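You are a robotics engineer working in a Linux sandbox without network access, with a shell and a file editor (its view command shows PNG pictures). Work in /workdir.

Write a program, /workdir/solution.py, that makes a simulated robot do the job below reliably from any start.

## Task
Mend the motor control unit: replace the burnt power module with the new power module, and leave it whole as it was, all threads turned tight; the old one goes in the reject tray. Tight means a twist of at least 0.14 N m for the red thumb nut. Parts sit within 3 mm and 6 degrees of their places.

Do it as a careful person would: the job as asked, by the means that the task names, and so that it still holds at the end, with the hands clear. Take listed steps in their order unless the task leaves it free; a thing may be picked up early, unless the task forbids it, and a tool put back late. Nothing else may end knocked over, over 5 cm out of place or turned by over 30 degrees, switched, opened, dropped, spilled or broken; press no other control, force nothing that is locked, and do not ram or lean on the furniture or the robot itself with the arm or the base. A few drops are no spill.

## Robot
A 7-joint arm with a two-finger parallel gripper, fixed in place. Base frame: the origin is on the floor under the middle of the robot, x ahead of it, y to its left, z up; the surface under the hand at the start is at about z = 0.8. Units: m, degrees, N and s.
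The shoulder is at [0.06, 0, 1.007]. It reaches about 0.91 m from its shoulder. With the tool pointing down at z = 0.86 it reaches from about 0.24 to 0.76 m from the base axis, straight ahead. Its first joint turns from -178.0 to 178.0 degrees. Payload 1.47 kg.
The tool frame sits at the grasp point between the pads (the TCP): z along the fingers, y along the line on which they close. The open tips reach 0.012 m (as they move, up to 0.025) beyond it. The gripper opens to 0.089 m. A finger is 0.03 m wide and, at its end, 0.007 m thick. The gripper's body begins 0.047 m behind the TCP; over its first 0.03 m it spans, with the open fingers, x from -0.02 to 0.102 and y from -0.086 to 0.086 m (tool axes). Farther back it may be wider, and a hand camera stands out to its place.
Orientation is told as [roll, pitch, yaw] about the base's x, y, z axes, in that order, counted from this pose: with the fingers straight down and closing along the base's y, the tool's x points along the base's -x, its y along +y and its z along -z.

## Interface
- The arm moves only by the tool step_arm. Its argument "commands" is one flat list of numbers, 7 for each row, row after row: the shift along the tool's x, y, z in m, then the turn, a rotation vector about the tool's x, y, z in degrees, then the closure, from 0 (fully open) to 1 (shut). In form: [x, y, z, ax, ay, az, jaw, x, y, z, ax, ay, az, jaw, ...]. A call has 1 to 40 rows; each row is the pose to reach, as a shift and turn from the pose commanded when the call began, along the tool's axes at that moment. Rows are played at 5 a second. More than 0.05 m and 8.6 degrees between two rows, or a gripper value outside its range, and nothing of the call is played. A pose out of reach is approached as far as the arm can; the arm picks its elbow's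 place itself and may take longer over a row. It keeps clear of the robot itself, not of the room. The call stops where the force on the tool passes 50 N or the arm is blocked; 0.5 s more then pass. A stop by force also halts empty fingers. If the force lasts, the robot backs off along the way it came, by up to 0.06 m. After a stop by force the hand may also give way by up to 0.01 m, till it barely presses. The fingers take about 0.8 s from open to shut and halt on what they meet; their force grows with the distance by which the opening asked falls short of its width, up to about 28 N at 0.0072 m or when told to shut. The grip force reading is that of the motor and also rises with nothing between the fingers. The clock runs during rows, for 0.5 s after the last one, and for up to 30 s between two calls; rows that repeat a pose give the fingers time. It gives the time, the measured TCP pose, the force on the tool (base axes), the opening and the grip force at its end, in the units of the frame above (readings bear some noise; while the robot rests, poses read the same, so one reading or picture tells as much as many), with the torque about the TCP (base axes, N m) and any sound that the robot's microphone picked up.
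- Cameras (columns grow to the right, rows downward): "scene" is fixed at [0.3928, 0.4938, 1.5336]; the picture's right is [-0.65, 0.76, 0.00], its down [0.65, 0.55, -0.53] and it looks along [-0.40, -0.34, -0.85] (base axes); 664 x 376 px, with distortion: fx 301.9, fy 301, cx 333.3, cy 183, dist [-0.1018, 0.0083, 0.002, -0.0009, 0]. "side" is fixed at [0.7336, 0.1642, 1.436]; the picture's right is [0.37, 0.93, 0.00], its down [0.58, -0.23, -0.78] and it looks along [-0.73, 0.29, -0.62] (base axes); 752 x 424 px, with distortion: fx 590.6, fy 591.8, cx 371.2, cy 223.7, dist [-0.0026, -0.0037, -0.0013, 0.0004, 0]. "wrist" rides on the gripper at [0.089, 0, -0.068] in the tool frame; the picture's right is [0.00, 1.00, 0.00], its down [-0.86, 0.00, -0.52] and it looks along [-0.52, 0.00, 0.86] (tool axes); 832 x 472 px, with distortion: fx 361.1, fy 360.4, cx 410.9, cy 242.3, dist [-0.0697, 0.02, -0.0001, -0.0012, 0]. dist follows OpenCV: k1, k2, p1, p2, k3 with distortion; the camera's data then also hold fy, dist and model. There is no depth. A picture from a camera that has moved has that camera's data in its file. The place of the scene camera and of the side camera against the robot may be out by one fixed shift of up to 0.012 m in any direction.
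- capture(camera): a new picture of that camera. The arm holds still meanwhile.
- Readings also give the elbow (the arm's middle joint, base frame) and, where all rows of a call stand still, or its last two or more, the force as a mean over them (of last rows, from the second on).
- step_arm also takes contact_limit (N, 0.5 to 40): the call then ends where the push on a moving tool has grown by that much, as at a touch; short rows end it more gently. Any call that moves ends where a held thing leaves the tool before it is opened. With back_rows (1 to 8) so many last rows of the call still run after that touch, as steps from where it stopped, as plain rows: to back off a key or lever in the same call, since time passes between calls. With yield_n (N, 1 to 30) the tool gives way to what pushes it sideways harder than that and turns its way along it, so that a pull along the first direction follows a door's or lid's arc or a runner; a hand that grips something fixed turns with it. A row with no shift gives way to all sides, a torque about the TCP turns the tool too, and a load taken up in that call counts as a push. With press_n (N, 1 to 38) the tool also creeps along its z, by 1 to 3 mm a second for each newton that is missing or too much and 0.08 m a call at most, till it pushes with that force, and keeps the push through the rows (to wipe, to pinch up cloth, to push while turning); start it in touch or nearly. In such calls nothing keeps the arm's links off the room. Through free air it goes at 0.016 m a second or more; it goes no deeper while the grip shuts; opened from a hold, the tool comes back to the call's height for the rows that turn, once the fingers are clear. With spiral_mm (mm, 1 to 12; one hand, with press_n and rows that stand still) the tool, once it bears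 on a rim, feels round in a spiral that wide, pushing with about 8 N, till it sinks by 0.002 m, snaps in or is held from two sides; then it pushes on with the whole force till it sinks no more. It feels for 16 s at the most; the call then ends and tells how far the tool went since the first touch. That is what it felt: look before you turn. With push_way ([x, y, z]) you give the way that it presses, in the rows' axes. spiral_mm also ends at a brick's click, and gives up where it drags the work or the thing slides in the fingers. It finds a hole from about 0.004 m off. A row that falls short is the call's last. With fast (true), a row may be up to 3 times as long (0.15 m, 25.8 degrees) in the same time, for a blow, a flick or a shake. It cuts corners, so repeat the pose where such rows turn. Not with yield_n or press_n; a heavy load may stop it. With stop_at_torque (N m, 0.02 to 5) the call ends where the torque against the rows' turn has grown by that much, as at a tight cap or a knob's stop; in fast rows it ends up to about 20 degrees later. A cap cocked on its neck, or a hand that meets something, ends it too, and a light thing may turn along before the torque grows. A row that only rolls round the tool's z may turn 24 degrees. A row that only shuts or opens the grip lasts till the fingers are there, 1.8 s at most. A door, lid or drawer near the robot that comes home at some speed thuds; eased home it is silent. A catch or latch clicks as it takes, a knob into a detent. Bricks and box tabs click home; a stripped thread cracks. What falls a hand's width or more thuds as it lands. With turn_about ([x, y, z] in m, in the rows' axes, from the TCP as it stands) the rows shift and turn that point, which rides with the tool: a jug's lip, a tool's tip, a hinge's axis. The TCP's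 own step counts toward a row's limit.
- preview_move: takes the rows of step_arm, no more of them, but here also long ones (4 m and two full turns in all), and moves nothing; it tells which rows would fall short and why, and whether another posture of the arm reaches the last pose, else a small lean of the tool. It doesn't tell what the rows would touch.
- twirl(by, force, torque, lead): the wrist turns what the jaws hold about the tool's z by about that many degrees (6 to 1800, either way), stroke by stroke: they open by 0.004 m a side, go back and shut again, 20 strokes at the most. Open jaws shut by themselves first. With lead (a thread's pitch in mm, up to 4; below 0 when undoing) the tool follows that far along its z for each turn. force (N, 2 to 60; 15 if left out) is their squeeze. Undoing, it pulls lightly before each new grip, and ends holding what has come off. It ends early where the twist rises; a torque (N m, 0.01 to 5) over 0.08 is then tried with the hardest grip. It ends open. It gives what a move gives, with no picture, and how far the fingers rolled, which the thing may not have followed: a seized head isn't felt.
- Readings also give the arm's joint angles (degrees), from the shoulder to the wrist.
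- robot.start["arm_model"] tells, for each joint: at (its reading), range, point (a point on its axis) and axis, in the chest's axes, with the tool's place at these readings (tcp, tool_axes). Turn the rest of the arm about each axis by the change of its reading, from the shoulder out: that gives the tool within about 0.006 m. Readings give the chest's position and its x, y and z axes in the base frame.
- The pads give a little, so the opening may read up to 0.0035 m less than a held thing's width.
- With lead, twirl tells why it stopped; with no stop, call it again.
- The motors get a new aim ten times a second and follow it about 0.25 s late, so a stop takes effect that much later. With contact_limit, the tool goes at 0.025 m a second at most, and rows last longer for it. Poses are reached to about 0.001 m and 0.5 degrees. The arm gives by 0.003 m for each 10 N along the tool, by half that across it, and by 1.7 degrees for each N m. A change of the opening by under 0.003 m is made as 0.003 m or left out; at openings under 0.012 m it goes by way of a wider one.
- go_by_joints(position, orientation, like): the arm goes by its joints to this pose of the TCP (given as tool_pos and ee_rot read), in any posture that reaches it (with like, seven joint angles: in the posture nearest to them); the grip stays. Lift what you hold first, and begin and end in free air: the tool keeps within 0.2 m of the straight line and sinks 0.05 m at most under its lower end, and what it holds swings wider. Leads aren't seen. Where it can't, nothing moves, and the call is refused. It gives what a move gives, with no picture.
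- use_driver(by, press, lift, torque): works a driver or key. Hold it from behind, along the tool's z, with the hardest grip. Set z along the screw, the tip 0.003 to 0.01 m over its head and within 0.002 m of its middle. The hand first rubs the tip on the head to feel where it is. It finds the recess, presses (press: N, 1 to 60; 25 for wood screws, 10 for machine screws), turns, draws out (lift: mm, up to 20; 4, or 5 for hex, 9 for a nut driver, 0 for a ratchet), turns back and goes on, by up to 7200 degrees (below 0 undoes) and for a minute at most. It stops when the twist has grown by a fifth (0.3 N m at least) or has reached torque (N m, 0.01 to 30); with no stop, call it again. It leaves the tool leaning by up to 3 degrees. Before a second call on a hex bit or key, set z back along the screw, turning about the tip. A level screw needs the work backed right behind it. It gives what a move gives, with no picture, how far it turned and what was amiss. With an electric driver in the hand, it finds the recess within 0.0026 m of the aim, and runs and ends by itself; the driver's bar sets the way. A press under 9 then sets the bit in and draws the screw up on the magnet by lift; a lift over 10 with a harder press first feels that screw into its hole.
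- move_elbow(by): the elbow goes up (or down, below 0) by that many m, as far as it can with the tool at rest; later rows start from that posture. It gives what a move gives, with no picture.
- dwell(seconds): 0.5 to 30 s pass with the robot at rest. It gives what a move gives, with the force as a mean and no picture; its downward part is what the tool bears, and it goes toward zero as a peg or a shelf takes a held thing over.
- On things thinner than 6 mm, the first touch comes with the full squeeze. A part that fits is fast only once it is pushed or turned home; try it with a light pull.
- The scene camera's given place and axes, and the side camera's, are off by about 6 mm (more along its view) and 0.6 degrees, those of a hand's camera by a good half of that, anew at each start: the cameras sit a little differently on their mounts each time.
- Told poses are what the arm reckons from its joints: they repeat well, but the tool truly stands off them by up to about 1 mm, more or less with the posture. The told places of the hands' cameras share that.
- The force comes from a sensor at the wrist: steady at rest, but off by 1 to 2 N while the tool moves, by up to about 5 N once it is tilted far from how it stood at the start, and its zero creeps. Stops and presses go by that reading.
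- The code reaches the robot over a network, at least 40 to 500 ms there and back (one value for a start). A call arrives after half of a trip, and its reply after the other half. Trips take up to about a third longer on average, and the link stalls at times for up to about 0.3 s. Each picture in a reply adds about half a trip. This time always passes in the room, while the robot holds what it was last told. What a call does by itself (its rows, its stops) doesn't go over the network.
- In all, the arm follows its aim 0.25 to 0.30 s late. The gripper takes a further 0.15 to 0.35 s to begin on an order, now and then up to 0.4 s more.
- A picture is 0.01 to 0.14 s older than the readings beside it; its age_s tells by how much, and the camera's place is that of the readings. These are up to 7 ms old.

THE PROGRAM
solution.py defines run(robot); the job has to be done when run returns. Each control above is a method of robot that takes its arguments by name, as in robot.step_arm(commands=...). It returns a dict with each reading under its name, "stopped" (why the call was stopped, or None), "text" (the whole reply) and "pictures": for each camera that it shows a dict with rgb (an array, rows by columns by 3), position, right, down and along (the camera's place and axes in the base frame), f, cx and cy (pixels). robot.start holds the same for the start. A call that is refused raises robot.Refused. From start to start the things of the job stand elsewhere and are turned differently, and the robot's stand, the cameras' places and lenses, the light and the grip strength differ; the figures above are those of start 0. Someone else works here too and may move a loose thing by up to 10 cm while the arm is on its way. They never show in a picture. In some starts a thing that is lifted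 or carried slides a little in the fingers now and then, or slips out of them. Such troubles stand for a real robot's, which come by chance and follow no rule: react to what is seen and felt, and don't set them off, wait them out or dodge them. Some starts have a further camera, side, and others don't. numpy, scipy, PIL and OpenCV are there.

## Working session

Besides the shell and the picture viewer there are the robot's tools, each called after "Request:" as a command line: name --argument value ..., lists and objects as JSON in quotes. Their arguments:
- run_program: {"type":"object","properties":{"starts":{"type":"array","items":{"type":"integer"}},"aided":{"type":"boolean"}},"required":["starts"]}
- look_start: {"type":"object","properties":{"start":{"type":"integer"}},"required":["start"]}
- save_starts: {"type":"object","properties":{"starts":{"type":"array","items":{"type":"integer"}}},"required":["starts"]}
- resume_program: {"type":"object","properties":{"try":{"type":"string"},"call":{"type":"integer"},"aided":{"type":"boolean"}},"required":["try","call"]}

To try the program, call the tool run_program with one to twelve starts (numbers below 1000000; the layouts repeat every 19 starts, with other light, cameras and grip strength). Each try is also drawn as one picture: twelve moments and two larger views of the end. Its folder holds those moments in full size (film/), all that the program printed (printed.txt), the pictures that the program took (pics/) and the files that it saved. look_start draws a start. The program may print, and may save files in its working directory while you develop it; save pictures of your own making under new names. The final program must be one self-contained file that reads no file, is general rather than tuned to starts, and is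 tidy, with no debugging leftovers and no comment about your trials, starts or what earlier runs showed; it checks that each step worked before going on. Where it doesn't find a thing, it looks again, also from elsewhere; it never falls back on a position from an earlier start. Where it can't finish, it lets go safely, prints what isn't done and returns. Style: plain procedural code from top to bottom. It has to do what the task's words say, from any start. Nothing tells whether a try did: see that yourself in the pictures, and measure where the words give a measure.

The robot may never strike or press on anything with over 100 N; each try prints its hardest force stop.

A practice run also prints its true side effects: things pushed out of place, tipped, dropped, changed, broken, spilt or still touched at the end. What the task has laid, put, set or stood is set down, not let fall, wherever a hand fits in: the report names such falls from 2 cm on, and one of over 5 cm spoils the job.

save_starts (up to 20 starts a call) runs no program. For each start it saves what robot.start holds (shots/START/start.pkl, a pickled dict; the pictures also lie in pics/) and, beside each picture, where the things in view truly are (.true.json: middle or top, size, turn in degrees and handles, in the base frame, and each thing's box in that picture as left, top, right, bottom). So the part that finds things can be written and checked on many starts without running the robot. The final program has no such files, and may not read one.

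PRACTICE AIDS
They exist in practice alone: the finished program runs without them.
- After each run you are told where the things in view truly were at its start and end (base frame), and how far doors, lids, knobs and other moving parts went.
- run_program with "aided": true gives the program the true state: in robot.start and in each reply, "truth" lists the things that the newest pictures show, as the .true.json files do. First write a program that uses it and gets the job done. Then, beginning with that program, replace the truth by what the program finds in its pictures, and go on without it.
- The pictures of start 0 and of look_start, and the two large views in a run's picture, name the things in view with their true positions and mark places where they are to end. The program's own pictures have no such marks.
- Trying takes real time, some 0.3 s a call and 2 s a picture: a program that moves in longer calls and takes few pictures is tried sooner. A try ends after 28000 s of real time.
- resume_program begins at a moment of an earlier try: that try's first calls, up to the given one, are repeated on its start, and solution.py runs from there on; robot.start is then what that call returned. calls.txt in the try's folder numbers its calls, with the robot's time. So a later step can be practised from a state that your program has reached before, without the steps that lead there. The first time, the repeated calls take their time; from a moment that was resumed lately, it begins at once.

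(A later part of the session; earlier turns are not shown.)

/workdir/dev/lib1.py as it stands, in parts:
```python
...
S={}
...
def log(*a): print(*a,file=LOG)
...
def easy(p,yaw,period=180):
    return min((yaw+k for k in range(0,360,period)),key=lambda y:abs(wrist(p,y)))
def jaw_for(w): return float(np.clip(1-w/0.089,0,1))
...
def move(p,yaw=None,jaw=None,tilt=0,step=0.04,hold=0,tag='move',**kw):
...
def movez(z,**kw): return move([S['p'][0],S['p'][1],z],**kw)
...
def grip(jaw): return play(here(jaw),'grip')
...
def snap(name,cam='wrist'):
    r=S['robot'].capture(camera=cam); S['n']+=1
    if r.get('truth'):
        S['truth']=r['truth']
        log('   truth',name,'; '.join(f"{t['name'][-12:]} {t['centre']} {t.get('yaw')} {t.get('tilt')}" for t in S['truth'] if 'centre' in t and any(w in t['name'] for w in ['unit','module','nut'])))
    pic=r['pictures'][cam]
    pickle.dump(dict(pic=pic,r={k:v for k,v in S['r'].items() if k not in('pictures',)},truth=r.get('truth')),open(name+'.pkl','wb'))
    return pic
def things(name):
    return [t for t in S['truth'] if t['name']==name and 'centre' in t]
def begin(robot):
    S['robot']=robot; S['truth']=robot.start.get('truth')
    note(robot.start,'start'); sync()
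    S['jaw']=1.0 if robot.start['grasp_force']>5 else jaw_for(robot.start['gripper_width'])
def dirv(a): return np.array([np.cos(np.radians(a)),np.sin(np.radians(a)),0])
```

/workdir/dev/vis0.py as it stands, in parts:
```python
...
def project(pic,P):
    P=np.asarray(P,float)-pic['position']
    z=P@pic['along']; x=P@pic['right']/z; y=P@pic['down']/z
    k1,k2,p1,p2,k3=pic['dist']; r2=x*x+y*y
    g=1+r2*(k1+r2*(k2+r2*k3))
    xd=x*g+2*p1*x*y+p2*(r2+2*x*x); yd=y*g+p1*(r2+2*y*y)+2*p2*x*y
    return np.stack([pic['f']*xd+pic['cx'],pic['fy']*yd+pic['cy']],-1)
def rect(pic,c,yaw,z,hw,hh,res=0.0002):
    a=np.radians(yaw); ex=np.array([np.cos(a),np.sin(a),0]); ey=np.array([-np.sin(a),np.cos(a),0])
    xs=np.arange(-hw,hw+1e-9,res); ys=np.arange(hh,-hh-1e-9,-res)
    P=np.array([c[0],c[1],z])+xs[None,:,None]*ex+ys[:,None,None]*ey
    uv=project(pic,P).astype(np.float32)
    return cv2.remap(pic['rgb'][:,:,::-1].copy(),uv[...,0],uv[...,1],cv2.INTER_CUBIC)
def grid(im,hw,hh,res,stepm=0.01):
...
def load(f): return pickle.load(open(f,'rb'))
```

```bash
cd /workdir; ls runs; cut -c1-200 runs/006_start0/log.txt | grep -v "back\|cal"  | awk 'NR<26 || NR>52'
```

```text
002_start0
003_start0
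004_start0
005_start1
005_start2
005_start3
006_start0
006_start13
006_start2
[0] start 0.0 p [-1.1, 483.4, 1044.1] r [0.0, 0.0, 0.0] F [0.1, 0.0, 0.0] Tz 0.0 w 0.0887 0.0 j37 0.2 -82.8
[1] move 4.1 p [170.0, 436.1, 989.5] r [0.2, -0.2, -132.0] F [0.2, 0.1, 0.1] Tz 0.01 w 0.0887 0.2 j37 -3.6 28.1
[3] move 5.5 p [170.3, 435.8, 899.6] r [0.1, 0.0, -131.9] F [-0.2, 0.0, 0.5] Tz 0.01 w 0.0887 0.0 j37 -2.6 27.7
[5] move 8.6 p [170.1, 435.8, 900.0] r [0.1, 0.1, -41.9] F [-0.2, 0.3, 0.1] Tz 0.01 w 0.0887 0.1 j37 0.9 -62.3
[7] move 14.2 p [169.9, 436.7, 899.7] r [0.1, 0.1, 137.8] F [-0.1, 0.0, -0.3] Tz 0.0 w 0.0887 0.1 j37 4.4 118.3
[9] move 15.6 p [133.8, 394.9, 909.8] r [-0.3, 0.0, 137.8] F [-0.1, 0.1, 0.1] Tz 0.01 w 0.03 0.0 j37 2.0 121.4
[10] turn 16.4 p [134.0, 395.0, 909.7] r [-0.2, 0.0, 139.3] F [-0.2, 0.2, 0.1] Tz 0.01 w 0.03 0.1 j37 1.9 119.9
[11] move 18.3 p [134.2, 395.4, 879.7] r [-0.2, 0.0, 139.3] F [-0.4, -0.1, 0.1] Tz 0.01 w 0.03 0.0 j37 2.4 119.9
[12] undo0 21.9 p [133.1, 394.5, 880.3] r [0.0, 0.1, 19.7] F [-2.5, -2.5, 1.2] Tz -0.01 w 0.022 27.4 j37 -11.7 -119.0
[14] undo1 29.1 p [133.7, 394.5, 881.1] r [-0.1, 0.0, 19.6] F [-0.2, 0.0, -0.1] Tz 0.0 w 0.0217 27.7 j37 -10.8 -118.8
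[16] undo2 36.0 p [133.5, 394.7, 882.0] r [-0.1, -0.1, 19.4] F [-0.9, 0.1, -0.1] Tz -0.01 w 0.0217 28.3 j37 -10.1 -118.6
[18] undo3 42.9 p [133.2, 394.6, 882.8] r [0.0, -0.1, 19.8] F [-2.3, -2.7, 0.7] Tz -0.02 w 0.022 27.8 j37 -12.3 -118.8
[20] undo4 49.8 p [133.6, 394.7, 883.4] r [0.2, 0.0, 19.7] F [-1.3, -2.0, 0.3] Tz 0.02 w 0.0217 27.9 j37 1.7 -120.6
[22] undo5 56.9 p [134.0, 394.7, 884.3] r [0.0, 0.0, 19.5] F [-0.7, -0.2, -0.1] Tz -0.02 w 0.0217 27.6 j37 0.1 -120.2
[24] undo6 64.0 p [134.0, 394.9, 885.0] r [-0.1, -0.1, 19.3] F [-0.5, -0.3, 0.2] Tz -0.01 w 0.022 28.5 j37 -1.2 -119.6
[26] undo7 71.0 p [133.6, 394.3, 885.4] r [0.2, 0.1, 19.6] F [-2.0, -2.0, 0.2] Tz -0.01 w 0.0217 28.0 j37 -2.5 -120.1
[28] undo8 78.0 p [133.9, 395.0, 886.3] r [0.1, 0.1, 19.4] F [-1.6, -1.4, 0.5] Tz 0.01 w 0.0217 28.1 j37 -4.3 -119.7
[29] pull 79.8 p [134.0, 394.8, 889.6] r [0.1, 0.0, 19.2] F [-0.1, -0.1, -0.1] Tz 0.01 w 0.0217 28.7 j37 -4.1 -119.4 mean force: [-0.17, -0.16, -0.11]
   truth n0_pull8 control unit [0.17, 0.436, 0.83] 48.0 0; l unit cover [0.17, 0.436, 0.847] 48.0 0; power module [0.305, 0.366, 0.812] -101.0 0; ed thumb nut [0.134, 0.395, 0.867] 50.0 0; ed thumb nu
[31] move 81.2 p [133.5, 395.3, 910.3] r [0.1, 0.0, 19.2] F [-0.3, -0.2, -0.3] Tz 0.01 w 0.0217 27.5 j37 -3.8 -119.3
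[32] turn 83.0 p [133.9, 395.0, 910.6] r [0.0, 0.0, -100.6] F [-0.4, 0.0, -0.3] Tz 0.01 w 0.0217 27.7 j37 7.9 -1.2
   truth n0_held control unit [0.17, 0.436, 0.83] 48.0 0; l unit cover [0.17, 0.436, 0.847] 48.0 0; power module [0.305, 0.366, 0.812] -101.0 0; ed thumb nut [0.134, 0.395, 0.888] -70.0 0; ed thumb nu
[34] move 84.6 p [40.0, 506.4, 910.3] r [0.0, -0.1, -100.4] F [-0.3, -0.1, 0.2] Tz 0.01 w 0.0217 28.2 j37 10.9 14.5
[35] move 85.7 p [40.0, 506.0, 836.4] r [0.0, 0.0, -100.3] F [-0.2, -0.2, 0.0] Tz 0.02 w 0.0217 28.0 j37 11.1 15.9
[36] move 87.7 p [39.8, 506.3, 828.4] r [0.0, 0.0, -100.4] F [-0.1, 0.2, 0.3] Tz 0.01 w 0.0217 27.6 j37 11.1 16.2 stopped in row 7: the force on the tool changed by as much as was asked; the commanded
[72] move 172.2 p [169.9, 435.3, 879.0] r [0.1, -0.1, -132.2] F [0.0, 0.1, -0.5] Tz 0.01 w 0.0296 0.1 j37 12.1 28.7
   truth cov1 control unit [0.17, 0.436, 0.83] 48.0 0; l unit cover [0.17, 0.436, 0.847] 48.0 0; power module [0.305, 0.366, 0.812] -101.0 0; ed thumb nut [0.042, 0.507, 0.806] -69.0 0; ed thumb nut [
[74] grip 173.6 p [170.0, 435.2, 879.2] r [0.1, -0.1, -132.2] F [-0.5, 0.0, 0.1] Tz 0.0 w 0.0127 27.2 j37 12.0 28.7 mean force: [-0.25, 0.06, -0.22]
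   truth cov2 control unit [0.17, 0.436, 0.83] 48.0 0; l unit cover [0.17, 0.436, 0.847] 48.0 0; power module [0.305, 0.366, 0.812] -101.0 0; ed thumb nut [0.042, 0.507, 0.806] -69.0 0; ed thumb nut [
[76] move 175.6 p [169.6, 435.0, 884.6] r [0.1, -0.1, -132.2] F [0.0, -0.1, -1.5] Tz 0.0 w 0.0127 27.4 j37 12.1 28.6 mean force: [-0.13, -0.05, -1.33]
[77] move 178.6 p [169.5, 434.9, 929.8] r [0.1, -0.1, -132.2] F [-0.1, 0.1, -1.5] Tz 0.0 w 0.0127 28.5 j37 12.4 27.8 mean force: [-0.12, 0.05, -1.46]
   truth cov3 control unit [0.17, 0.436, 0.83] 48.0 0; l unit cover [0.17, 0.435, 0.898] 48.0 0; power module [0.305, 0.366, 0.812] -101.0 0; ed thumb nut [0.042, 0.507, 0.806] -69.0 0; ed thumb nut [
[79] move 180.9 p [-90.8, 455.9, 930.1] r [-0.1, 0.0, -180.0] F [0.0, 0.0, -1.2] Tz 0.01 w 0.0127 28.0 j37 31.5 110.5
   truth cov4 control unit [0.17, 0.436, 0.83] 48.0 0; l unit cover [-0.09, 0.456, 0.893] 0.0 0; power module [0.305, 0.366, 0.812] -101.0 0; ed thumb nut [0.042, 0.507, 0.806] -69.0 0; ed thumb nut [
   truth cov4s control unit [0.17, 0.436, 0.83] 48.0 0; l unit cover [-0.09, 0.456, 0.893] 0.0 0; power module [0.305, 0.366, 0.812] -101.0 0; ed thumb nut [0.042, 0.507, 0.806] -69.0 0; ed thumb nut 
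[82] move 182.2 p [-89.8, 455.8, 930.0] r [0.0, 0.0, -180.0] F [0.0, 0.1, -1.2] Tz 0.0 w 0.0127 27.9 j37 31.4 110.4 mean force: [0.06, -0.03, -1.37]
[83] move 183.2 p [-90.0, 456.1, 860.5] r [-0.1, 0.0, -180.0] F [-0.3, -0.2, -1.9] Tz 0.0 w 0.0127 28.0 j37 26.4 113.0
[84] move 184.6 p [-90.2, 456.3, 858.0] r [-0.1, 0.0, -180.0] F [-0.2, -0.4, -1.2] Tz 0.01 w 0.0127 28.1 j37 26.3 113.2 stopped in row 4: the force on the tool changed by as much as was asked; the com
[85] grip 186.0 p [-90.2, 456.3, 858.0] r [0.0, 0.0, -180.0] F [-0.3, -0.3, -0.8] Tz 0.0 w 0.0283 0.1 j37 26.3 113.3
[86] move 187.1 p [-89.8, 456.0, 910.6] r [-0.1, 0.0, -180.0] F [-0.2, 0.2, -0.8] Tz 0.01 w 0.0283 0.0 j37 27.3 110.7
   truth cov5 control unit [0.17, 0.436, 0.83] 48.0 0; l unit cover [-0.09, 0.456, 0.821] 0.0 0; power module [0.305, 0.366, 0.812] -101.0 0; ed thumb nut [0.042, 0.507, 0.806] -69.0 0; ed thumb nut [
[88] move 189.2 p [170.8, 434.6, 959.7] r [0.2, -0.4, -132.2] F [0.1, -0.2, -0.6] Tz 0.0 w 0.0887 0.0 j37 12.5 27.3
[89] move 190.1 p [170.3, 434.8, 959.6] r [0.3, -0.3, -132.3] F [-0.2, -0.2, -0.7] Tz 0.0 w 0.0887 0.0 j37 12.5 27.6 mean force: [-0.18, 0.06, -0.67]
   truth in0 control unit [0.17, 0.436, 0.83] 48.0 0; l unit cover [-0.09, 0.456, 0.821] 0.0 0; power module [0.305, 0.366, 0.812] -101.0 0; ed thumb nut [0.042, 0.507, 0.806] -69.0 0; ed thumb nut [0
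[91] move 191.2 p [170.4, 434.8, 959.6] r [0.3, -0.3, -132.3] F [-0.3, 0.1, -0.5] Tz 0.0 w 0.0887 0.0 j37 12.5 27.6 mean force: [-0.21, 0.09, -0.68]
[92] move 192.2 p [170.0, 435.0, 890.5] r [0.3, -0.3, -132.3] F [0.3, 0.3, -0.5] Tz 0.0 w 0.0887 0.0 j37 13.3 28.7
   truth in1 control unit [0.17, 0.436, 0.83] 48.0 0; l unit cover [-0.09, 0.456, 0.821] 0.0 0; power module [0.305, 0.366, 0.812] -101.0 0; ed thumb nut [0.042, 0.507, 0.806] -69.0 0; ed thumb nut [0
[94] move 195.4 p [169.8, 435.1, 889.8] r [-0.1, -0.1, -42.3] F [-0.1, 0.2, -0.6] Tz 0.0 w 0.0887 0.0 j37 16.4 -61.3
[95] move 196.3 p [169.8, 435.1, 889.8] r [-0.1, -0.1, -42.4] F [-0.1, 0.1, -0.7] Tz 0.01 w 0.0887 0.0 j37 16.4 -61.1 mean force: [-0.17, 0.12, -0.67]
   truth in2 control unit [0.17, 0.436, 0.83] 48.0 0; l unit cover [-0.09, 0.456, 0.821] 0.0 0; power module [0.305, 0.366, 0.812] -101.0 0; ed thumb nut [0.042, 0.507, 0.806] -69.0 0; ed thumb nut [0
[97] move 201.9 p [170.0, 435.3, 889.9] r [0.2, -0.1, 137.9] F [0.0, 0.0, -0.5] Tz 0.01 w 0.0887 0.1 j37 16.3 118.2
[98] move 202.7 p [170.0, 435.4, 889.9] r [0.2, -0.1, 138.0] F [-0.1, 0.2, -0.5] Tz 0.01 w 0.0887 0.1 j37 16.3 118.1 mean force: [-0.05, -0.03, -0.61]
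   truth in3 control unit [0.17, 0.436, 0.83] 48.0 0; l unit cover [-0.09, 0.456, 0.821] 0.0 0; power module [0.305, 0.366, 0.812] -101.0 0; ed thumb nut [0.042, 0.507, 0.806] -69.0 0; ed thumb nut [0
[100] move 205.9 p [129.8, 390.4, 890.1] r [0.1, -0.4, -132.2] F [-0.4, 0.1, -0.7] Tz 0.01 w 0.0887 0.0 j37 17.1 29.5
   truth in4 control unit [0.17, 0.436, 0.83] 48.0 0; l unit cover [-0.09, 0.456, 0.821] 0.0 0; power module [0.305, 0.366, 0.812] -101.0 0; ed thumb nut [0.042, 0.507, 0.806] -69.0 0; ed thumb nut [0
```

```bash
cd /workdir; cat > t.py <<'E'
import sys; sys.path.insert(0,'dev')
from vis0 import *
L=lambda r,n: load(f'runs/{r}/{n}.pkl')['pic']['rgb'][:,:,::-1]
r='006_start0'
cv2.imwrite('v/a.png',np.vstack([np.hstack([L(r,'in1'),L(r,'in2')]),np.hstack([L(r,'in3'),L(r,'in4')]),np.hstack([L(r,'cov3'),L(r,'cov4')])]))
E
python3 t.py
```

```text
(no output)
```

View /workdir/v/a.png

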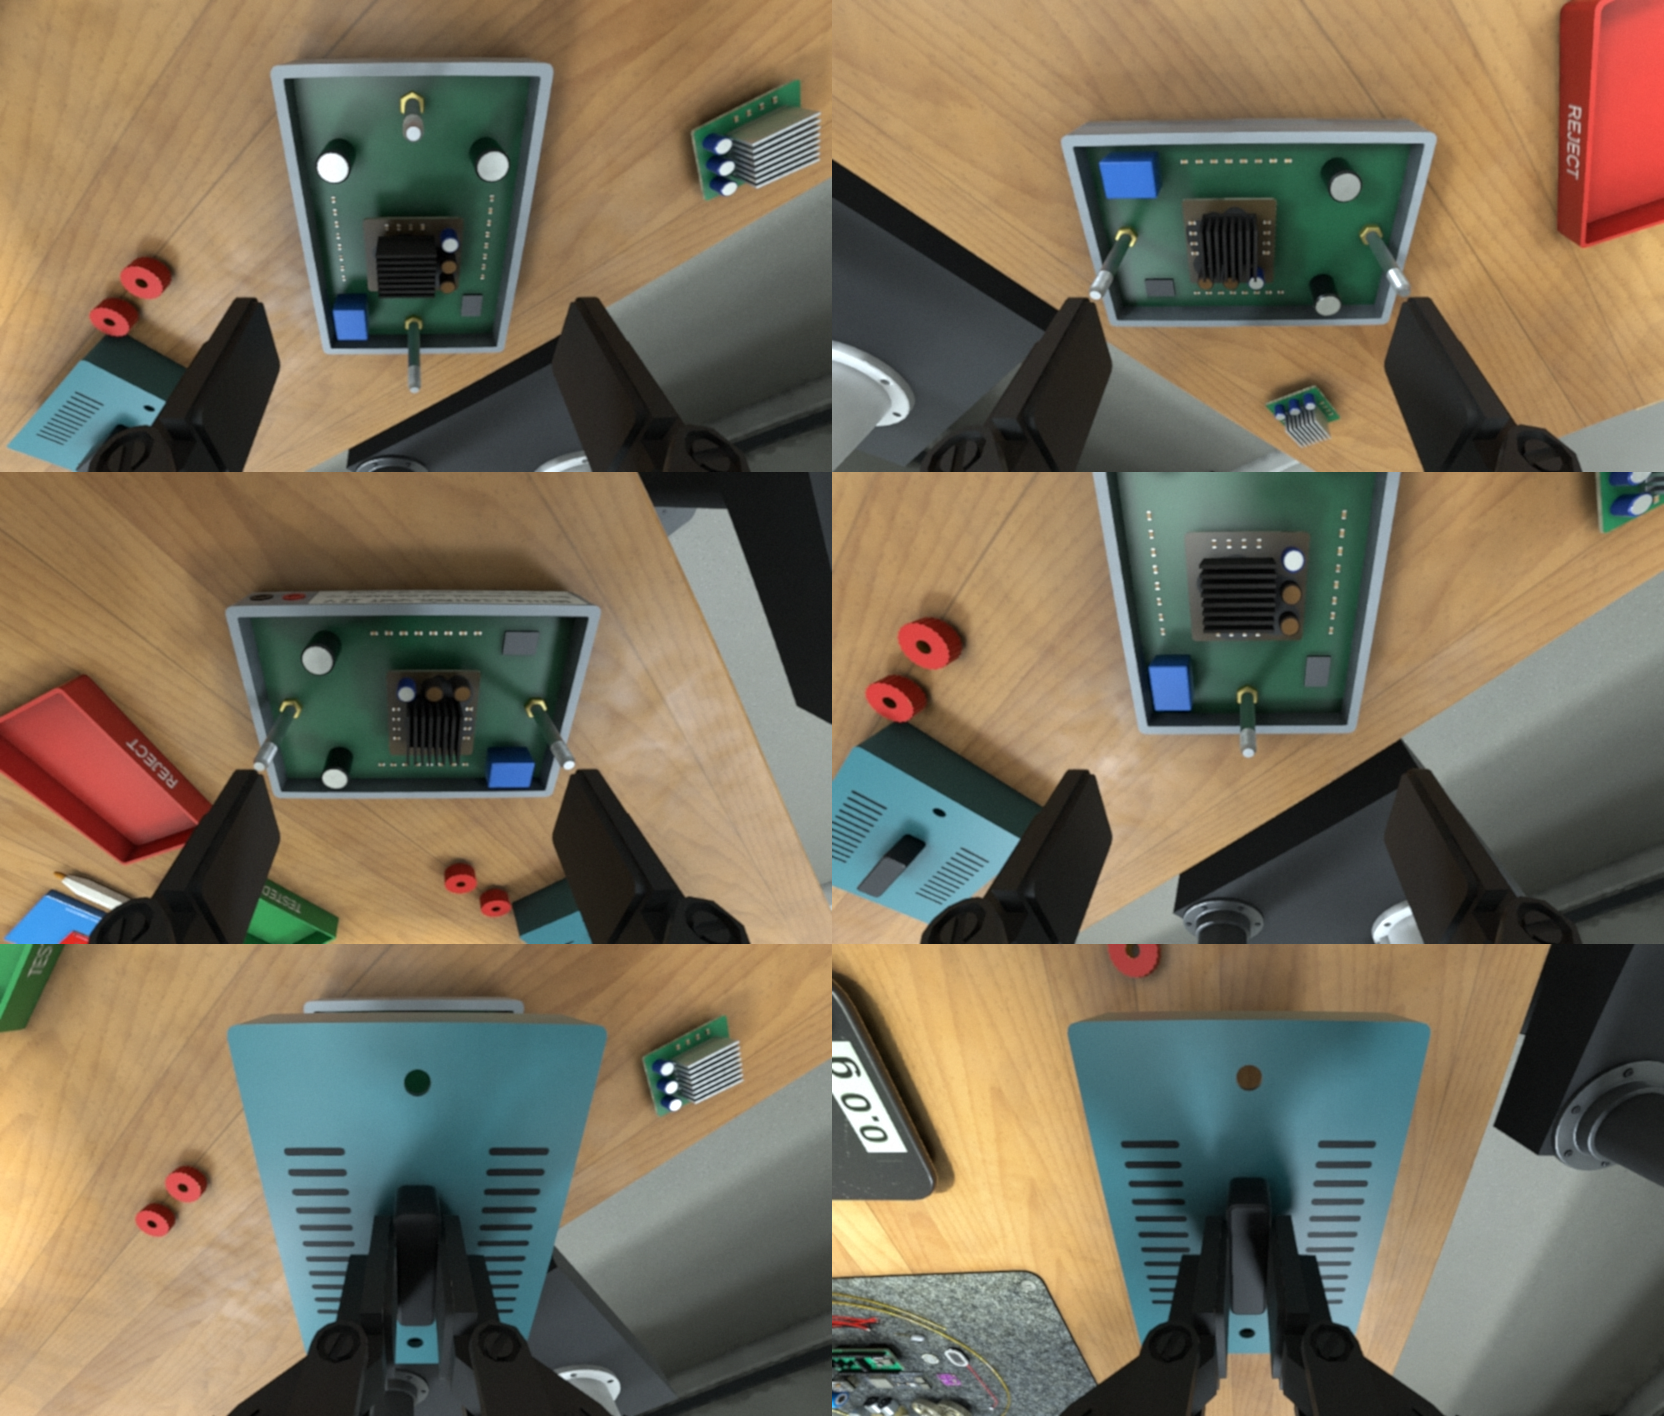

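```bash
cd /workdir; cat > dev/cal0.py <<'E'
import sys; sys.path.insert(0,'/workdir/dev')
from vis0 import *
from scipy.spatial.transform import Rotation as Rot
from scipy.optimize import least_squares
R0=np.diag([-1.,1.,-1.])
SL=np.array([[0.007*i,y] for y in(-0.03,0.03) for i in range(-5,6)])
def Rz(a): return Rot.from_euler('z',a,degrees=True).as_matrix()
def fix(pic,c):
    A=np.stack([pic['right'],pic['down'],pic['along']],1)
    A=Rot.from_matrix(A).as_matrix()
    B=A@Rot.from_rotvec(c[3:6]).as_matrix()
    return dict(pic,position=pic['position']+A@c[:3],right=B[:,0],down=B[:,1],along=B[:,2])
def slots(pic,c,yaw,z=0.852):
    res=0.00025; hw,hh=0.06,0.06
    im=rect(pic,c,yaw,z,hw,hh,res).astype(np.float32)
    g=np.log(im[...,0]+im[...,1]+10)
    bh=cv2.morphologyEx(cv2.GaussianBlur(g,(0,0),1),cv2.MORPH_BLACKHAT,np.ones((1,21)))
    T=np.zeros((340,340),np.float32)
    for x,y in SL: cv2.line(T,(int(170+x/res),int(170-(y-.0075)/res)),(int(170+x/res),int(170-(y+.0075)/res)),1,9)
    m=cv2.matchTemplate(bh,T,cv2.TM_CCOEFF_NORMED); _,sc,_,(u,v)=cv2.minMaxLoc(m)
    out=[]
    for x,y in SL:
        cu,cv=int(u+170+x/res),int(v+170-y/res)
        w=bh[cv-48:cv+49,cu-13:cu+14]
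        top=np.median(w[30:67].max(1)); w=np.clip(w/top-0.3,0,0.4)
        yy,xx=np.mgrid[-48:49,-13:14]
        s=w.sum(); mx=(w*xx).sum()/s; my=(w*yy).sum()/s
        L=np.sqrt(12*(w*(yy-my)**2).sum()/s)*res
        if abs(L-0.0175)<0.0012:
            P=np.array([c[0],c[1],z])+Rz(yaw)@np.array([(cu+mx)*res-hw,hh-(cv+my)*res,0])
            out.append((x,y,*project(pic,P)))
    return np.array(out),sc
def calib(run,names=('cal0','cal1','cal2','cal3'),verbose=True):
    ds=[load(f'/workdir/runs/{run}/{n}.pkl') for n in names]
    u=[t for t in ds[0]['truth'] if t['name']=='motor control unit'][0]
    obs=[slots(d['pic'],u['centre'],u['yaw']) for d in ds]
    def res(v):
        o=[]
        for d,(ob,_) in zip(ds,obs):
            P=np.c_[ob[:,:2],np.zeros(len(ob))]@Rz(v[8]).T+[v[6],v[7],0.852]
            o.append((project(fix(d['pic'],v),P)-ob[:,2:]).ravel())
        return np.concatenate(o)
    s=least_squares(res,[0]*6+u['centre'][:2]+[u['yaw']],x_scale=[.001]*3+[.003]*3+[.001,.001,.3])
    if verbose: print(run,[(len(o),round(sc,2)) for o,sc in obs],'t',np.round(s.x[:3]*1e3,2),'r',np.round(np.degrees(s.x[3:6]),2),'pose',np.round(s.x[6:],4),u['centre'],u['yaw'],'rms',np.sqrt(np.mean(s.fun**2)).round(2))
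    return s.x
if __name__=='__main__':
    for r in ['006_start0','006_start2','006_start13']: calib(r)
    calib('002_start0','abc')
E
python3 dev/cal0.py
cat > t.py <<'E'
import sys; sys.path.insert(0,'dev')
from cal0 import *
v=calib('006_start0')
def sharp(run,n,c,yaw,z,hw=0.025,hh=0.025,res=0.0001):
    return grid(rect(fix(load(f'runs/{run}/{n}.pkl')['pic'],v),c,yaw,z,hw,hh,res),hw,hh,res,0.005)
rows=[]
for n in 'ef':
    rows.append(np.hstack([sharp('002_start0',n,[0.305,0.366],-101,z) for z in (0.806,0.817,0.825)]))
cv2.imwrite('v/a.png',np.vstack(rows))
E
python3 t.py
```

```text
006_start0 [(22, 0.9), (22, 0.92), (22, 0.91), (22, 0.91)] t [44.95 17.78 10.88] r [ -0.1  -18.    29.24] pose [ 0.1698  0.4357 13.8337] [0.17, 0.436, 0.83] 48.0 rms 0.19
006_start2 [(22, 0.82), (22, 0.81), (22, 0.83), (22, 0.85)] t [-25.74   4.48   2.61] r [  0.14   8.78 -15.18] pose [ 0.2857  0.3631 27.6902] [0.285, 0.362, 0.83] 11.0 rms 0.26
006_start0 [(22, 0.9), (22, 0.92), (22, 0.91), (22, 0.91)] t [44.95 17.78 10.88] r [ -0.1  -18.    29.24] pose [ 0.1698  0.4357 13.8337] [0.17, 0.436, 0.83] 48.0 rms 0.19Traceback (most recent call last):
  File "/workdir/dev/cal0.py", line 47, in <module>
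    for r in ['006_start0','006_start2','006_start13']: calib(r)
                                                        ~~~~~^^^
  File "/workdir/dev/cal0.py", line 43, in calib
    s=least_squares(res,[0]*6+u['centre'][:2]+[u['yaw']],x_scale=[.001]*3+[.003]*3+[.001,.001,.3])
    return func(*args, **kwargs)
    vector_fun = VectorFunction(
        fun_wrapped,
    ...<6 lines>...
        workers=workers
    )
    self._update_fun()
    ~~~~~~~~~~~~~~~~^^
    self.f = self.fun_wrapped(xp_copy(self.x))
             ~~~~~~~~~~~~~~~~^^^^^^^^^^^^^^^^^
    return np.atleast_1d(self.fun(x))
                         ~~~~~~~~^^^
    return self.f(x, *self.args, **self.kwargs)
           ~~~~~~^^^^^^^^^^^^^^^^^^^^^^^^^^^^^^
  File "/workdir/dev/cal0.py", line 40, in res
    P=np.c_[ob[:,:2],np.zeros(len(ob))]@Rz(v[8]).T+[v[6],v[7],0.852]
            ~~^^^^^^
IndexError: too many indices for array: array is 1-dimensional, but 2 were indexed
```

View /workdir/v/a.png

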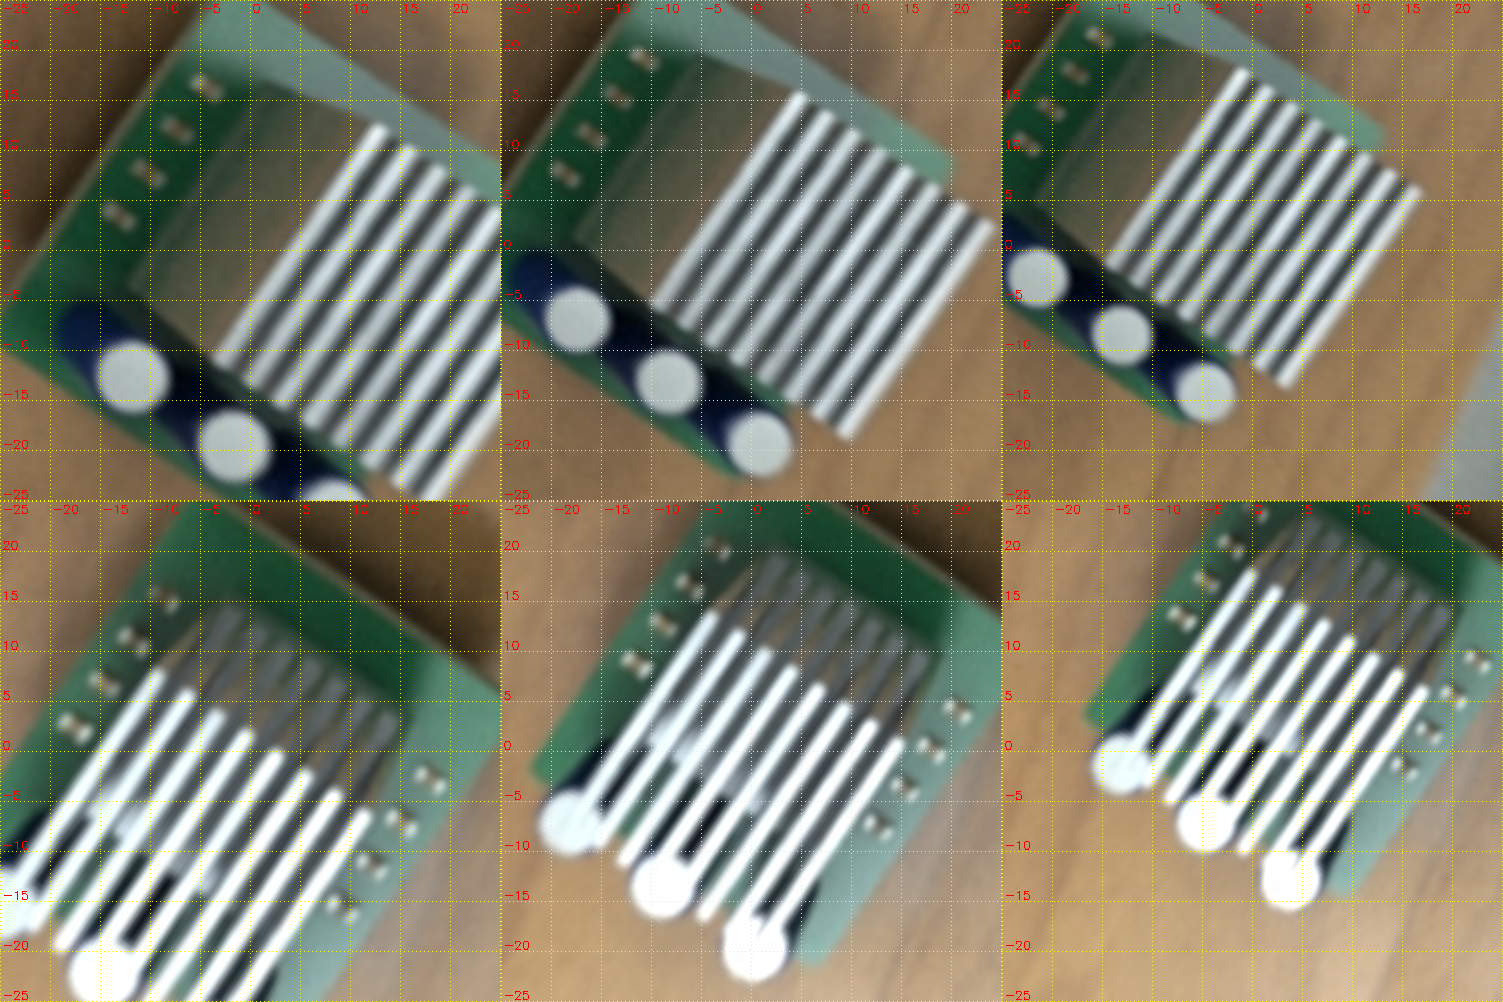

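```bash
cd /workdir; sed -i 's|        return np.concatenate(o)|        return np.concatenate(o+[v[:3]/0.004*0.3,v[3:6]/0.007*0.3])|' dev/cal0.py
cat > t2.py <<'E'
import sys; sys.path.insert(0,'dev')
from cal0 import *
for r in ['006_start0','006_start2']: calib(r)
calib('002_start0','abc')
L=lambda r,n: load(f'runs/{r}/{n}.pkl')['pic']['rgb'][:,:,::-1]
r='006_start13'
cv2.imwrite('v/b.jpg',cv2.resize(np.vstack([np.hstack([L(r,'cal0'),L(r,'cal1')]),np.hstack([L(r,'cal2'),L(r,'cal3')]),np.hstack([L(r,'in1'),L(r,'n0_held')])]),None,fx=0.75,fy=0.75,interpolation=cv2.INTER_AREA))
E
python3 t2.py; python3 t.py
```

```text
006_start0 [(22, 0.9), (22, 0.92), (22, 0.91), (22, 0.91)] t [-0.4   6.59  3.74] r [ 0.01 -0.43  0.47] pose [ 0.1702  0.4357 47.5121] [0.17, 0.436, 0.83] 48.0 rms 0.32
006_start2 [(22, 0.82), (22, 0.81), (22, 0.83), (22, 0.85)] t [-0.42  0.77  0.62] r [ 0.08 -0.1  -0.19] pose [ 0.2859  0.3629 10.2433] [0.285, 0.362, 0.83] 11.0 rms 0.26
002_start0 [(20, 0.91), (22, 0.92), (22, 0.91)] t [-1.7   7.03  3.86] r [0.1  0.02 0.02] pose [ 0.1701  0.4356 48.1073] [0.17, 0.436, 0.83] 48.0 rms 0.13
006_start0 [(22, 0.9), (22, 0.92), (22, 0.91), (22, 0.91)] t [-0.4   6.59  3.74] r [ 0.01 -0.43  0.47] pose [ 0.1702  0.4357 47.5121] [0.17, 0.436, 0.83] 48.0 rms 0.32
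```

View /workdir/v/b.jpg

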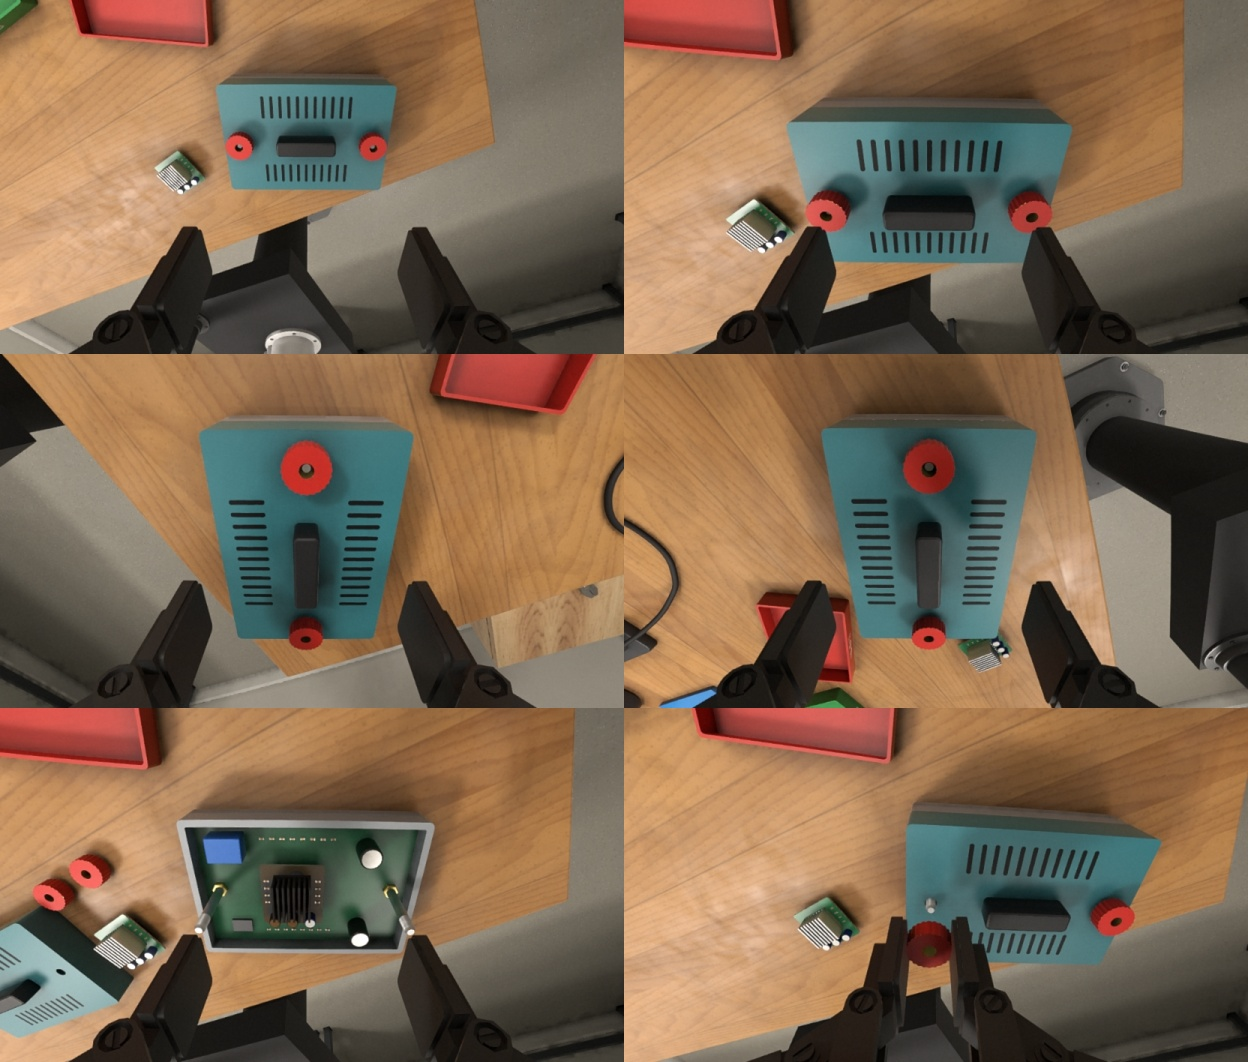

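View /workdir/v/a.png

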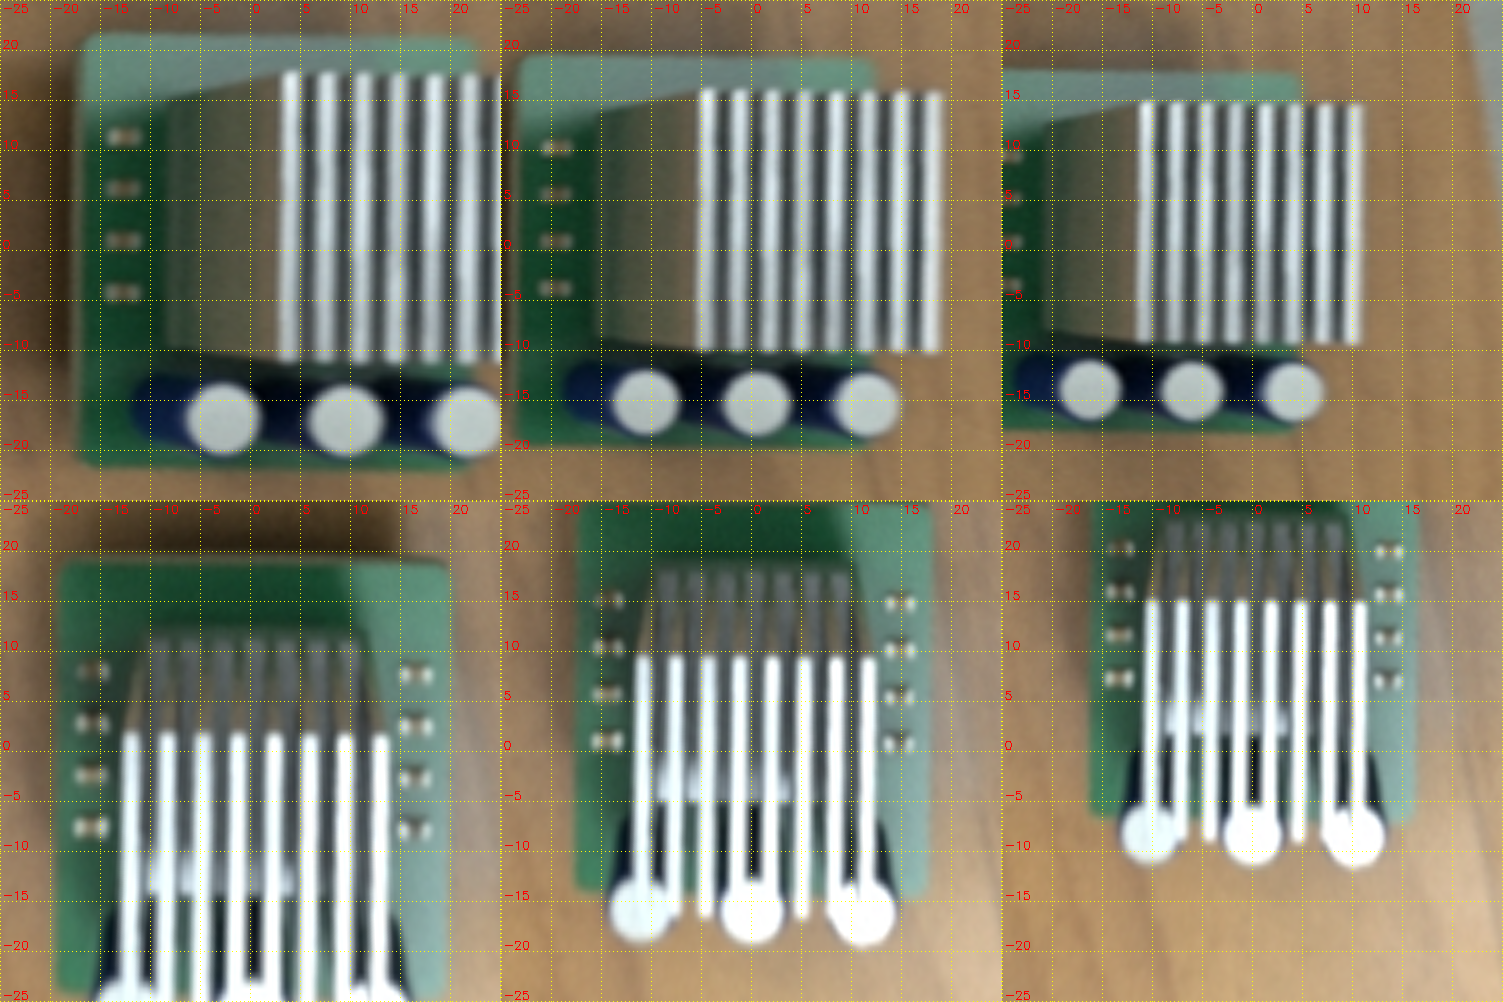

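```bash
cd /workdir; cat > dev/e6.py <<'E'
def run(robot):
    begin(robot)
    snap('s0')
    u=things('motor control unit')[0]; c=np.array(u['centre']); c[2]=0
    b=np.array(things('burnt power module')[0]['centre']); b[2]=0
    tr=np.array(things('reject tray')[0]['centre']); tr[2]=0
    yaw=easy(b,u['yaw']+90)
    g=b+0.004*dirv(u['yaw']+90)
    move(g+[0,0,0.89],yaw,jaw=jaw_for(0.034)); snap('b0')
    movez(0.853,step=0.005,contact_limit=4); snap('b1')
    grip(1.0); snap('b2')
    for i in range(14):
        r=movez(S['p'][2]+0.0015,hold=1,tag='pull')
        if i>5 and r['contact_force'][2]>-1.5: break
    snap('b3')
    movez(0.90,step=0.01); snap('b4'); snap('b4side','side')
    move(tr+[0,0,0.90]); snap('b5')
    movez(0.85); movez(0.825,step=0.002,contact_limit=3); grip(jaw_for(0.036)); movez(0.90); snap('b6')
    y0=easy(c,u['yaw'],90)
    for k,(dy,z) in enumerate([(0,0.88),(90,0.88)]):
        move(c+[0,0,z]+0.04*dirv(y0+dy),y0+dy,jaw=0); snap(f'sock{k}')
E
cat dev/lib1.py dev/e6.py > solution.py
```

```text
(no output)
```

Request:
resume_program --try "runs/006_start2" --call 101 --aided true

```text
start 2: the program ran to its end; ended at 236 s after 29 calls; force stops 0; side effects: none; picture: runs/007_start2/film.png
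truly, at the start (base frame, m): motor control unit middle [0.285, 0.362, 0.83], turned 11.0 degrees; control unit cover middle [0.285, 0.362, 0.847], turned 11.0 degrees; power module middle [0.446, 0.449, 0.812], turned 136.0 degrees; red thumb nut middle [0.231, 0.352, 0.858], turned 11.0 degrees; red thumb nut middle [0.339, 0.373, 0.858], turned 11.0 degrees; reject tray top [0.325, 0.516, 0.802], turned 17.0 degrees; tested parts tray middle [0.16, 0.555, 0.808], turned 0.0 degrees; parts scale tare button middle [0.027, 0.563, 0.819], slid to -0.0 (shut 0.0, open 0.002); reject tray middle [0.325, 0.516, 0.808], turned 17.0 degrees; flux pen middle [0.221, 0.625, 0.806], turned -90.0 degrees; parts scale middle [-0.015, 0.625, 0.809], turned 0.0 degrees
truly, at the end (base frame, m): motor control unit middle [0.284, 0.361, 0.83], turned 11.0 degrees; control unit cover middle [0.025, 0.383, 0.821], turned 0.0 degrees; power module middle [0.446, 0.449, 0.812], turned 136.0 degrees; red thumb nut middle [0.156, 0.432, 0.806], turned -107.0 degrees; red thumb nut middle [0.114, 0.433, 0.806], turned -108.0 degrees; burnt power module middle [0.326, 0.512, 0.814], turned 11.0 degrees; reject tray top [0.325, 0.516, 0.802], turned 17.0 degrees; reject tray middle [0.325, 0.516, 0.808], turned 17.0 degrees; tested parts tray middle [0.16, 0.555, 0.808], turned 0.0 degrees; flux pen middle [0.221, 0.625, 0.806], turned -90.0 degrees; iron cord middle [0.472, 0.65, 0.808]; soldering iron middle [0.39, 0.723, 0.838], turned 0.0 degrees; parts scale tare button middle [0.027, 0.563, 0.819], slid to -0.0 (shut 0.0, open 0.002); soldering tile middle [0.22, 0.71, 0.803], turned 0.0 degrees; load switch board middle [0.22, 0.714, 0.808], turned 0.0 degrees; iron stand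 middle [0.39, 0.733, 0.824], turned 0.0 degrees
truly, parts that move: parts scale tare button slides from 0 (shut) to 2 (open) mm: -0 at the start, -0 to -0 on the way, -0 at the end; solder reel turns from 0 (shut) to 360 (open) degrees: -0 at the start, -0 to -0 on the way, -0 at the end
```

```bash
cd /workdir; sed -E 's/ed thumb nut [^;]*;//g; s/l unit cover [^;]*;//; s/mean force.*\]//' runs/007_start2/log.txt | cut -c1-220;  cat > t.py <<'E'
import sys; sys.path.insert(0,'dev')
from vis0 import *
r=sys.argv[1]; ns=sys.argv[2:]
L=lambda n: cv2.resize(load(f'runs/{r}/{n}.pkl')['pic']['rgb'][:,:,::-1],(832,472))
cv2.imwrite('v/a.jpg',np.vstack([np.hstack([L(a),L(b)]) for a,b in zip(ns[::2],ns[1::2])]),[cv2.IMWRITE_JPEG_QUALITY,92])
E
cp t.py show.py; python3 show.py 007_start2 b4 b6 sock0 sock1
```

```text
[0] start 208.7 p [296.1, 303.0, 890.1] r [-0.1, 0.1, -79.0] F [0.0, -0.5, -0.2] Tz 0.01 w 0.0885 0.1 j37 14.8 -51.8 taken
   truth s0 control unit [0.285, 0.362, 0.83] 11.0 0;  power module [0.446, 0.449, 0.812] 136.0 0;   power module [0.277, 0.361, 0.828] 11.0 0
[2] move 210.5 p [276.0, 365.4, 889.8] r [-0.2, -0.3, -79.1] F [0.1, -0.5, 0.0] Tz 0.01 w 0.034 0.1 j37 19.7 -42.4
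   truth b0 control unit [0.285, 0.362, 0.83] 11.0 0;  power module [0.446, 0.449, 0.812] 136.0 0;   power module [0.277, 0.361, 0.828] 11.0 0
[4] move 212.8 p [276.2, 365.1, 852.3] r [-0.2, -0.3, -79.1] F [-0.1, -0.4, 0.1] Tz 0.01 w 0.034 0.0 j37 19.9 -40.9
   truth b1 control unit [0.285, 0.362, 0.83] 11.0 0;  power module [0.446, 0.449, 0.812] 136.0 0;   power module [0.277, 0.361, 0.828] 11.0 0
[6] grip 214.4 p [276.4, 365.2, 852.6] r [-0.2, -0.3, -79.1] F [0.4, 0.1, 0.5] Tz 0.0 w 0.022 27.9 j37 19.9 -40.9 
   truth b2 control unit [0.285, 0.362, 0.83] 11.0 0;  power module [0.446, 0.449, 0.812] 136.0 0;   power module [0.277, 0.361, 0.828] 11.0 0
[8] pull 215.7 p [276.4, 365.1, 852.6] r [-0.2, -0.2, -79.1] F [0.5, 0.6, -2.2] Tz -0.01 w 0.022 27.6 j37 19.9 -40.9
[9] pull 216.7 p [276.4, 365.1, 852.6] r [-0.2, -0.2, -79.1] F [1.5, 2.0, -7.1] Tz -0.01 w 0.022 27.6 j37 19.9 -41.0
[10] pull 217.8 p [276.4, 365.1, 852.6] r [-0.2, -0.2, -79.1] F [1.9, 3.0, -9.1] Tz -0.01 w 0.022 27.9 j37 19.9 -41.0
[11] pull 218.8 p [276.4, 365.1, 858.7] r [-0.2, -0.3, -79.1] F [-0.2, -0.1, -0.8] Tz 0.01 w 0.022 27.8 j37 19.9 -41.2 heard: pop
[12] pull 219.8 p [276.3, 365.1, 859.6] r [-0.2, -0.3, -79.1] F [-0.3, -0.2, -0.5] Tz 0.01 w 0.022 28.1 j37 19.9 -41.3
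[13] pull 220.8 p [276.6, 365.2, 861.7] r [-0.2, -0.3, -79.1] F [-0.1, -0.7, -0.2] Tz 0.01 w 0.022 28.3 j37 19.9 -41.4
[14] pull 221.8 p [276.4, 365.4, 862.5] r [-0.2, -0.3, -79.1] F [0.2, -0.2, -0.4] Tz 0.01 w 0.022 27.4 j37 19.9 -41.4
   truth b3 control unit [0.284, 0.361, 0.83] 11.0 0;  power module [0.446, 0.449, 0.812] 136.0 0;   power module [0.277, 0.361, 0.838] 11.0 0
[16] move 223.4 p [276.6, 365.1, 900.0] r [-0.2, -0.3, -79.1] F [0.0, -0.3, -0.2] Tz 0.01 w 0.022 27.4 j37 19.9 -42.7
   truth b4 control unit [0.284, 0.361, 0.83] 11.0 0;  power module [0.446, 0.449, 0.812] 136.0 0;   power module [0.277, 0.361, 0.876] 11.0 0
   truth b4side control unit [0.284, 0.361, 0.83] 11.0 0;  power module [0.446, 0.449, 0.812] 136.0 0;   power module [0.277, 0.361, 0.876] 11.0 0
[19] move 225.2 p [325.3, 517.0, 899.4] r [0.1, -0.2, -79.1] F [0.0, -0.3, -0.4] Tz 0.01 w 0.022 27.7 j37 17.9 -32.2
   truth b5 control unit [0.284, 0.361, 0.83] 11.0 0;  power module [0.446, 0.449, 0.812] 136.0 0;   power module [0.326, 0.512, 0.875] 11.0 0
[21] move 226.3 p [325.3, 516.4, 849.6] r [0.2, -0.1, -79.0] F [-0.4, -0.1, 0.0] Tz 0.01 w 0.022 28.1 j37 17.3 -31.3
[22] move 228.5 p [325.2, 516.1, 838.4] r [0.0, -0.2, -79.1] F [-0.6, -0.4, 0.3] Tz 0.02 w 0.022 27.7 j37 17.2 -31.0 stopped in row 8: the force on the tool changed by as much as was asked; the commanded pose now lies on
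[23] grip 229.8 p [325.2, 516.0, 838.4] r [0.0, -0.2, -79.1] F [-0.6, -0.2, 0.1] Tz 0.01 w 0.036 0.0 j37 17.2 -31.0 
[24] move 230.8 p [324.4, 515.8, 899.2] r [0.0, -0.2, -79.1] F [-0.3, -0.3, -0.3] Tz 0.01 w 0.036 0.0 j37 18.5 -32.1
   truth b6 control unit [0.284, 0.361, 0.83] 11.0 0;  power module [0.446, 0.449, 0.812] 136.0 0;   power module [0.326, 0.512, 0.814] 11.0 0
[26] move 232.7 p [292.7, 322.2, 880.1] r [0.1, -0.1, -79.0] F [-0.2, -0.4, -0.3] Tz 0.01 w 0.0887 0.0 j37 17.2 -48.8
   truth sock0 control unit [0.284, 0.361, 0.83] 11.0 0;  power module [0.446, 0.449, 0.812] 136.0 0;   power module [0.326, 0.512, 0.814] 11.0 0
[28] move 235.9 p [324.9, 369.8, 880.4] r [0.0, 0.0, 11.1] F [-0.5, -0.5, 0.1] Tz 0.01 w 0.0887 0.0 j37 16.9 -135.6
   truth sock1 control unit [0.284, 0.361, 0.83] 11.0 0;  power module [0.446, 0.449, 0.812] 136.0 0;   power module [0.326, 0.512, 0.814] 11.0 0
```

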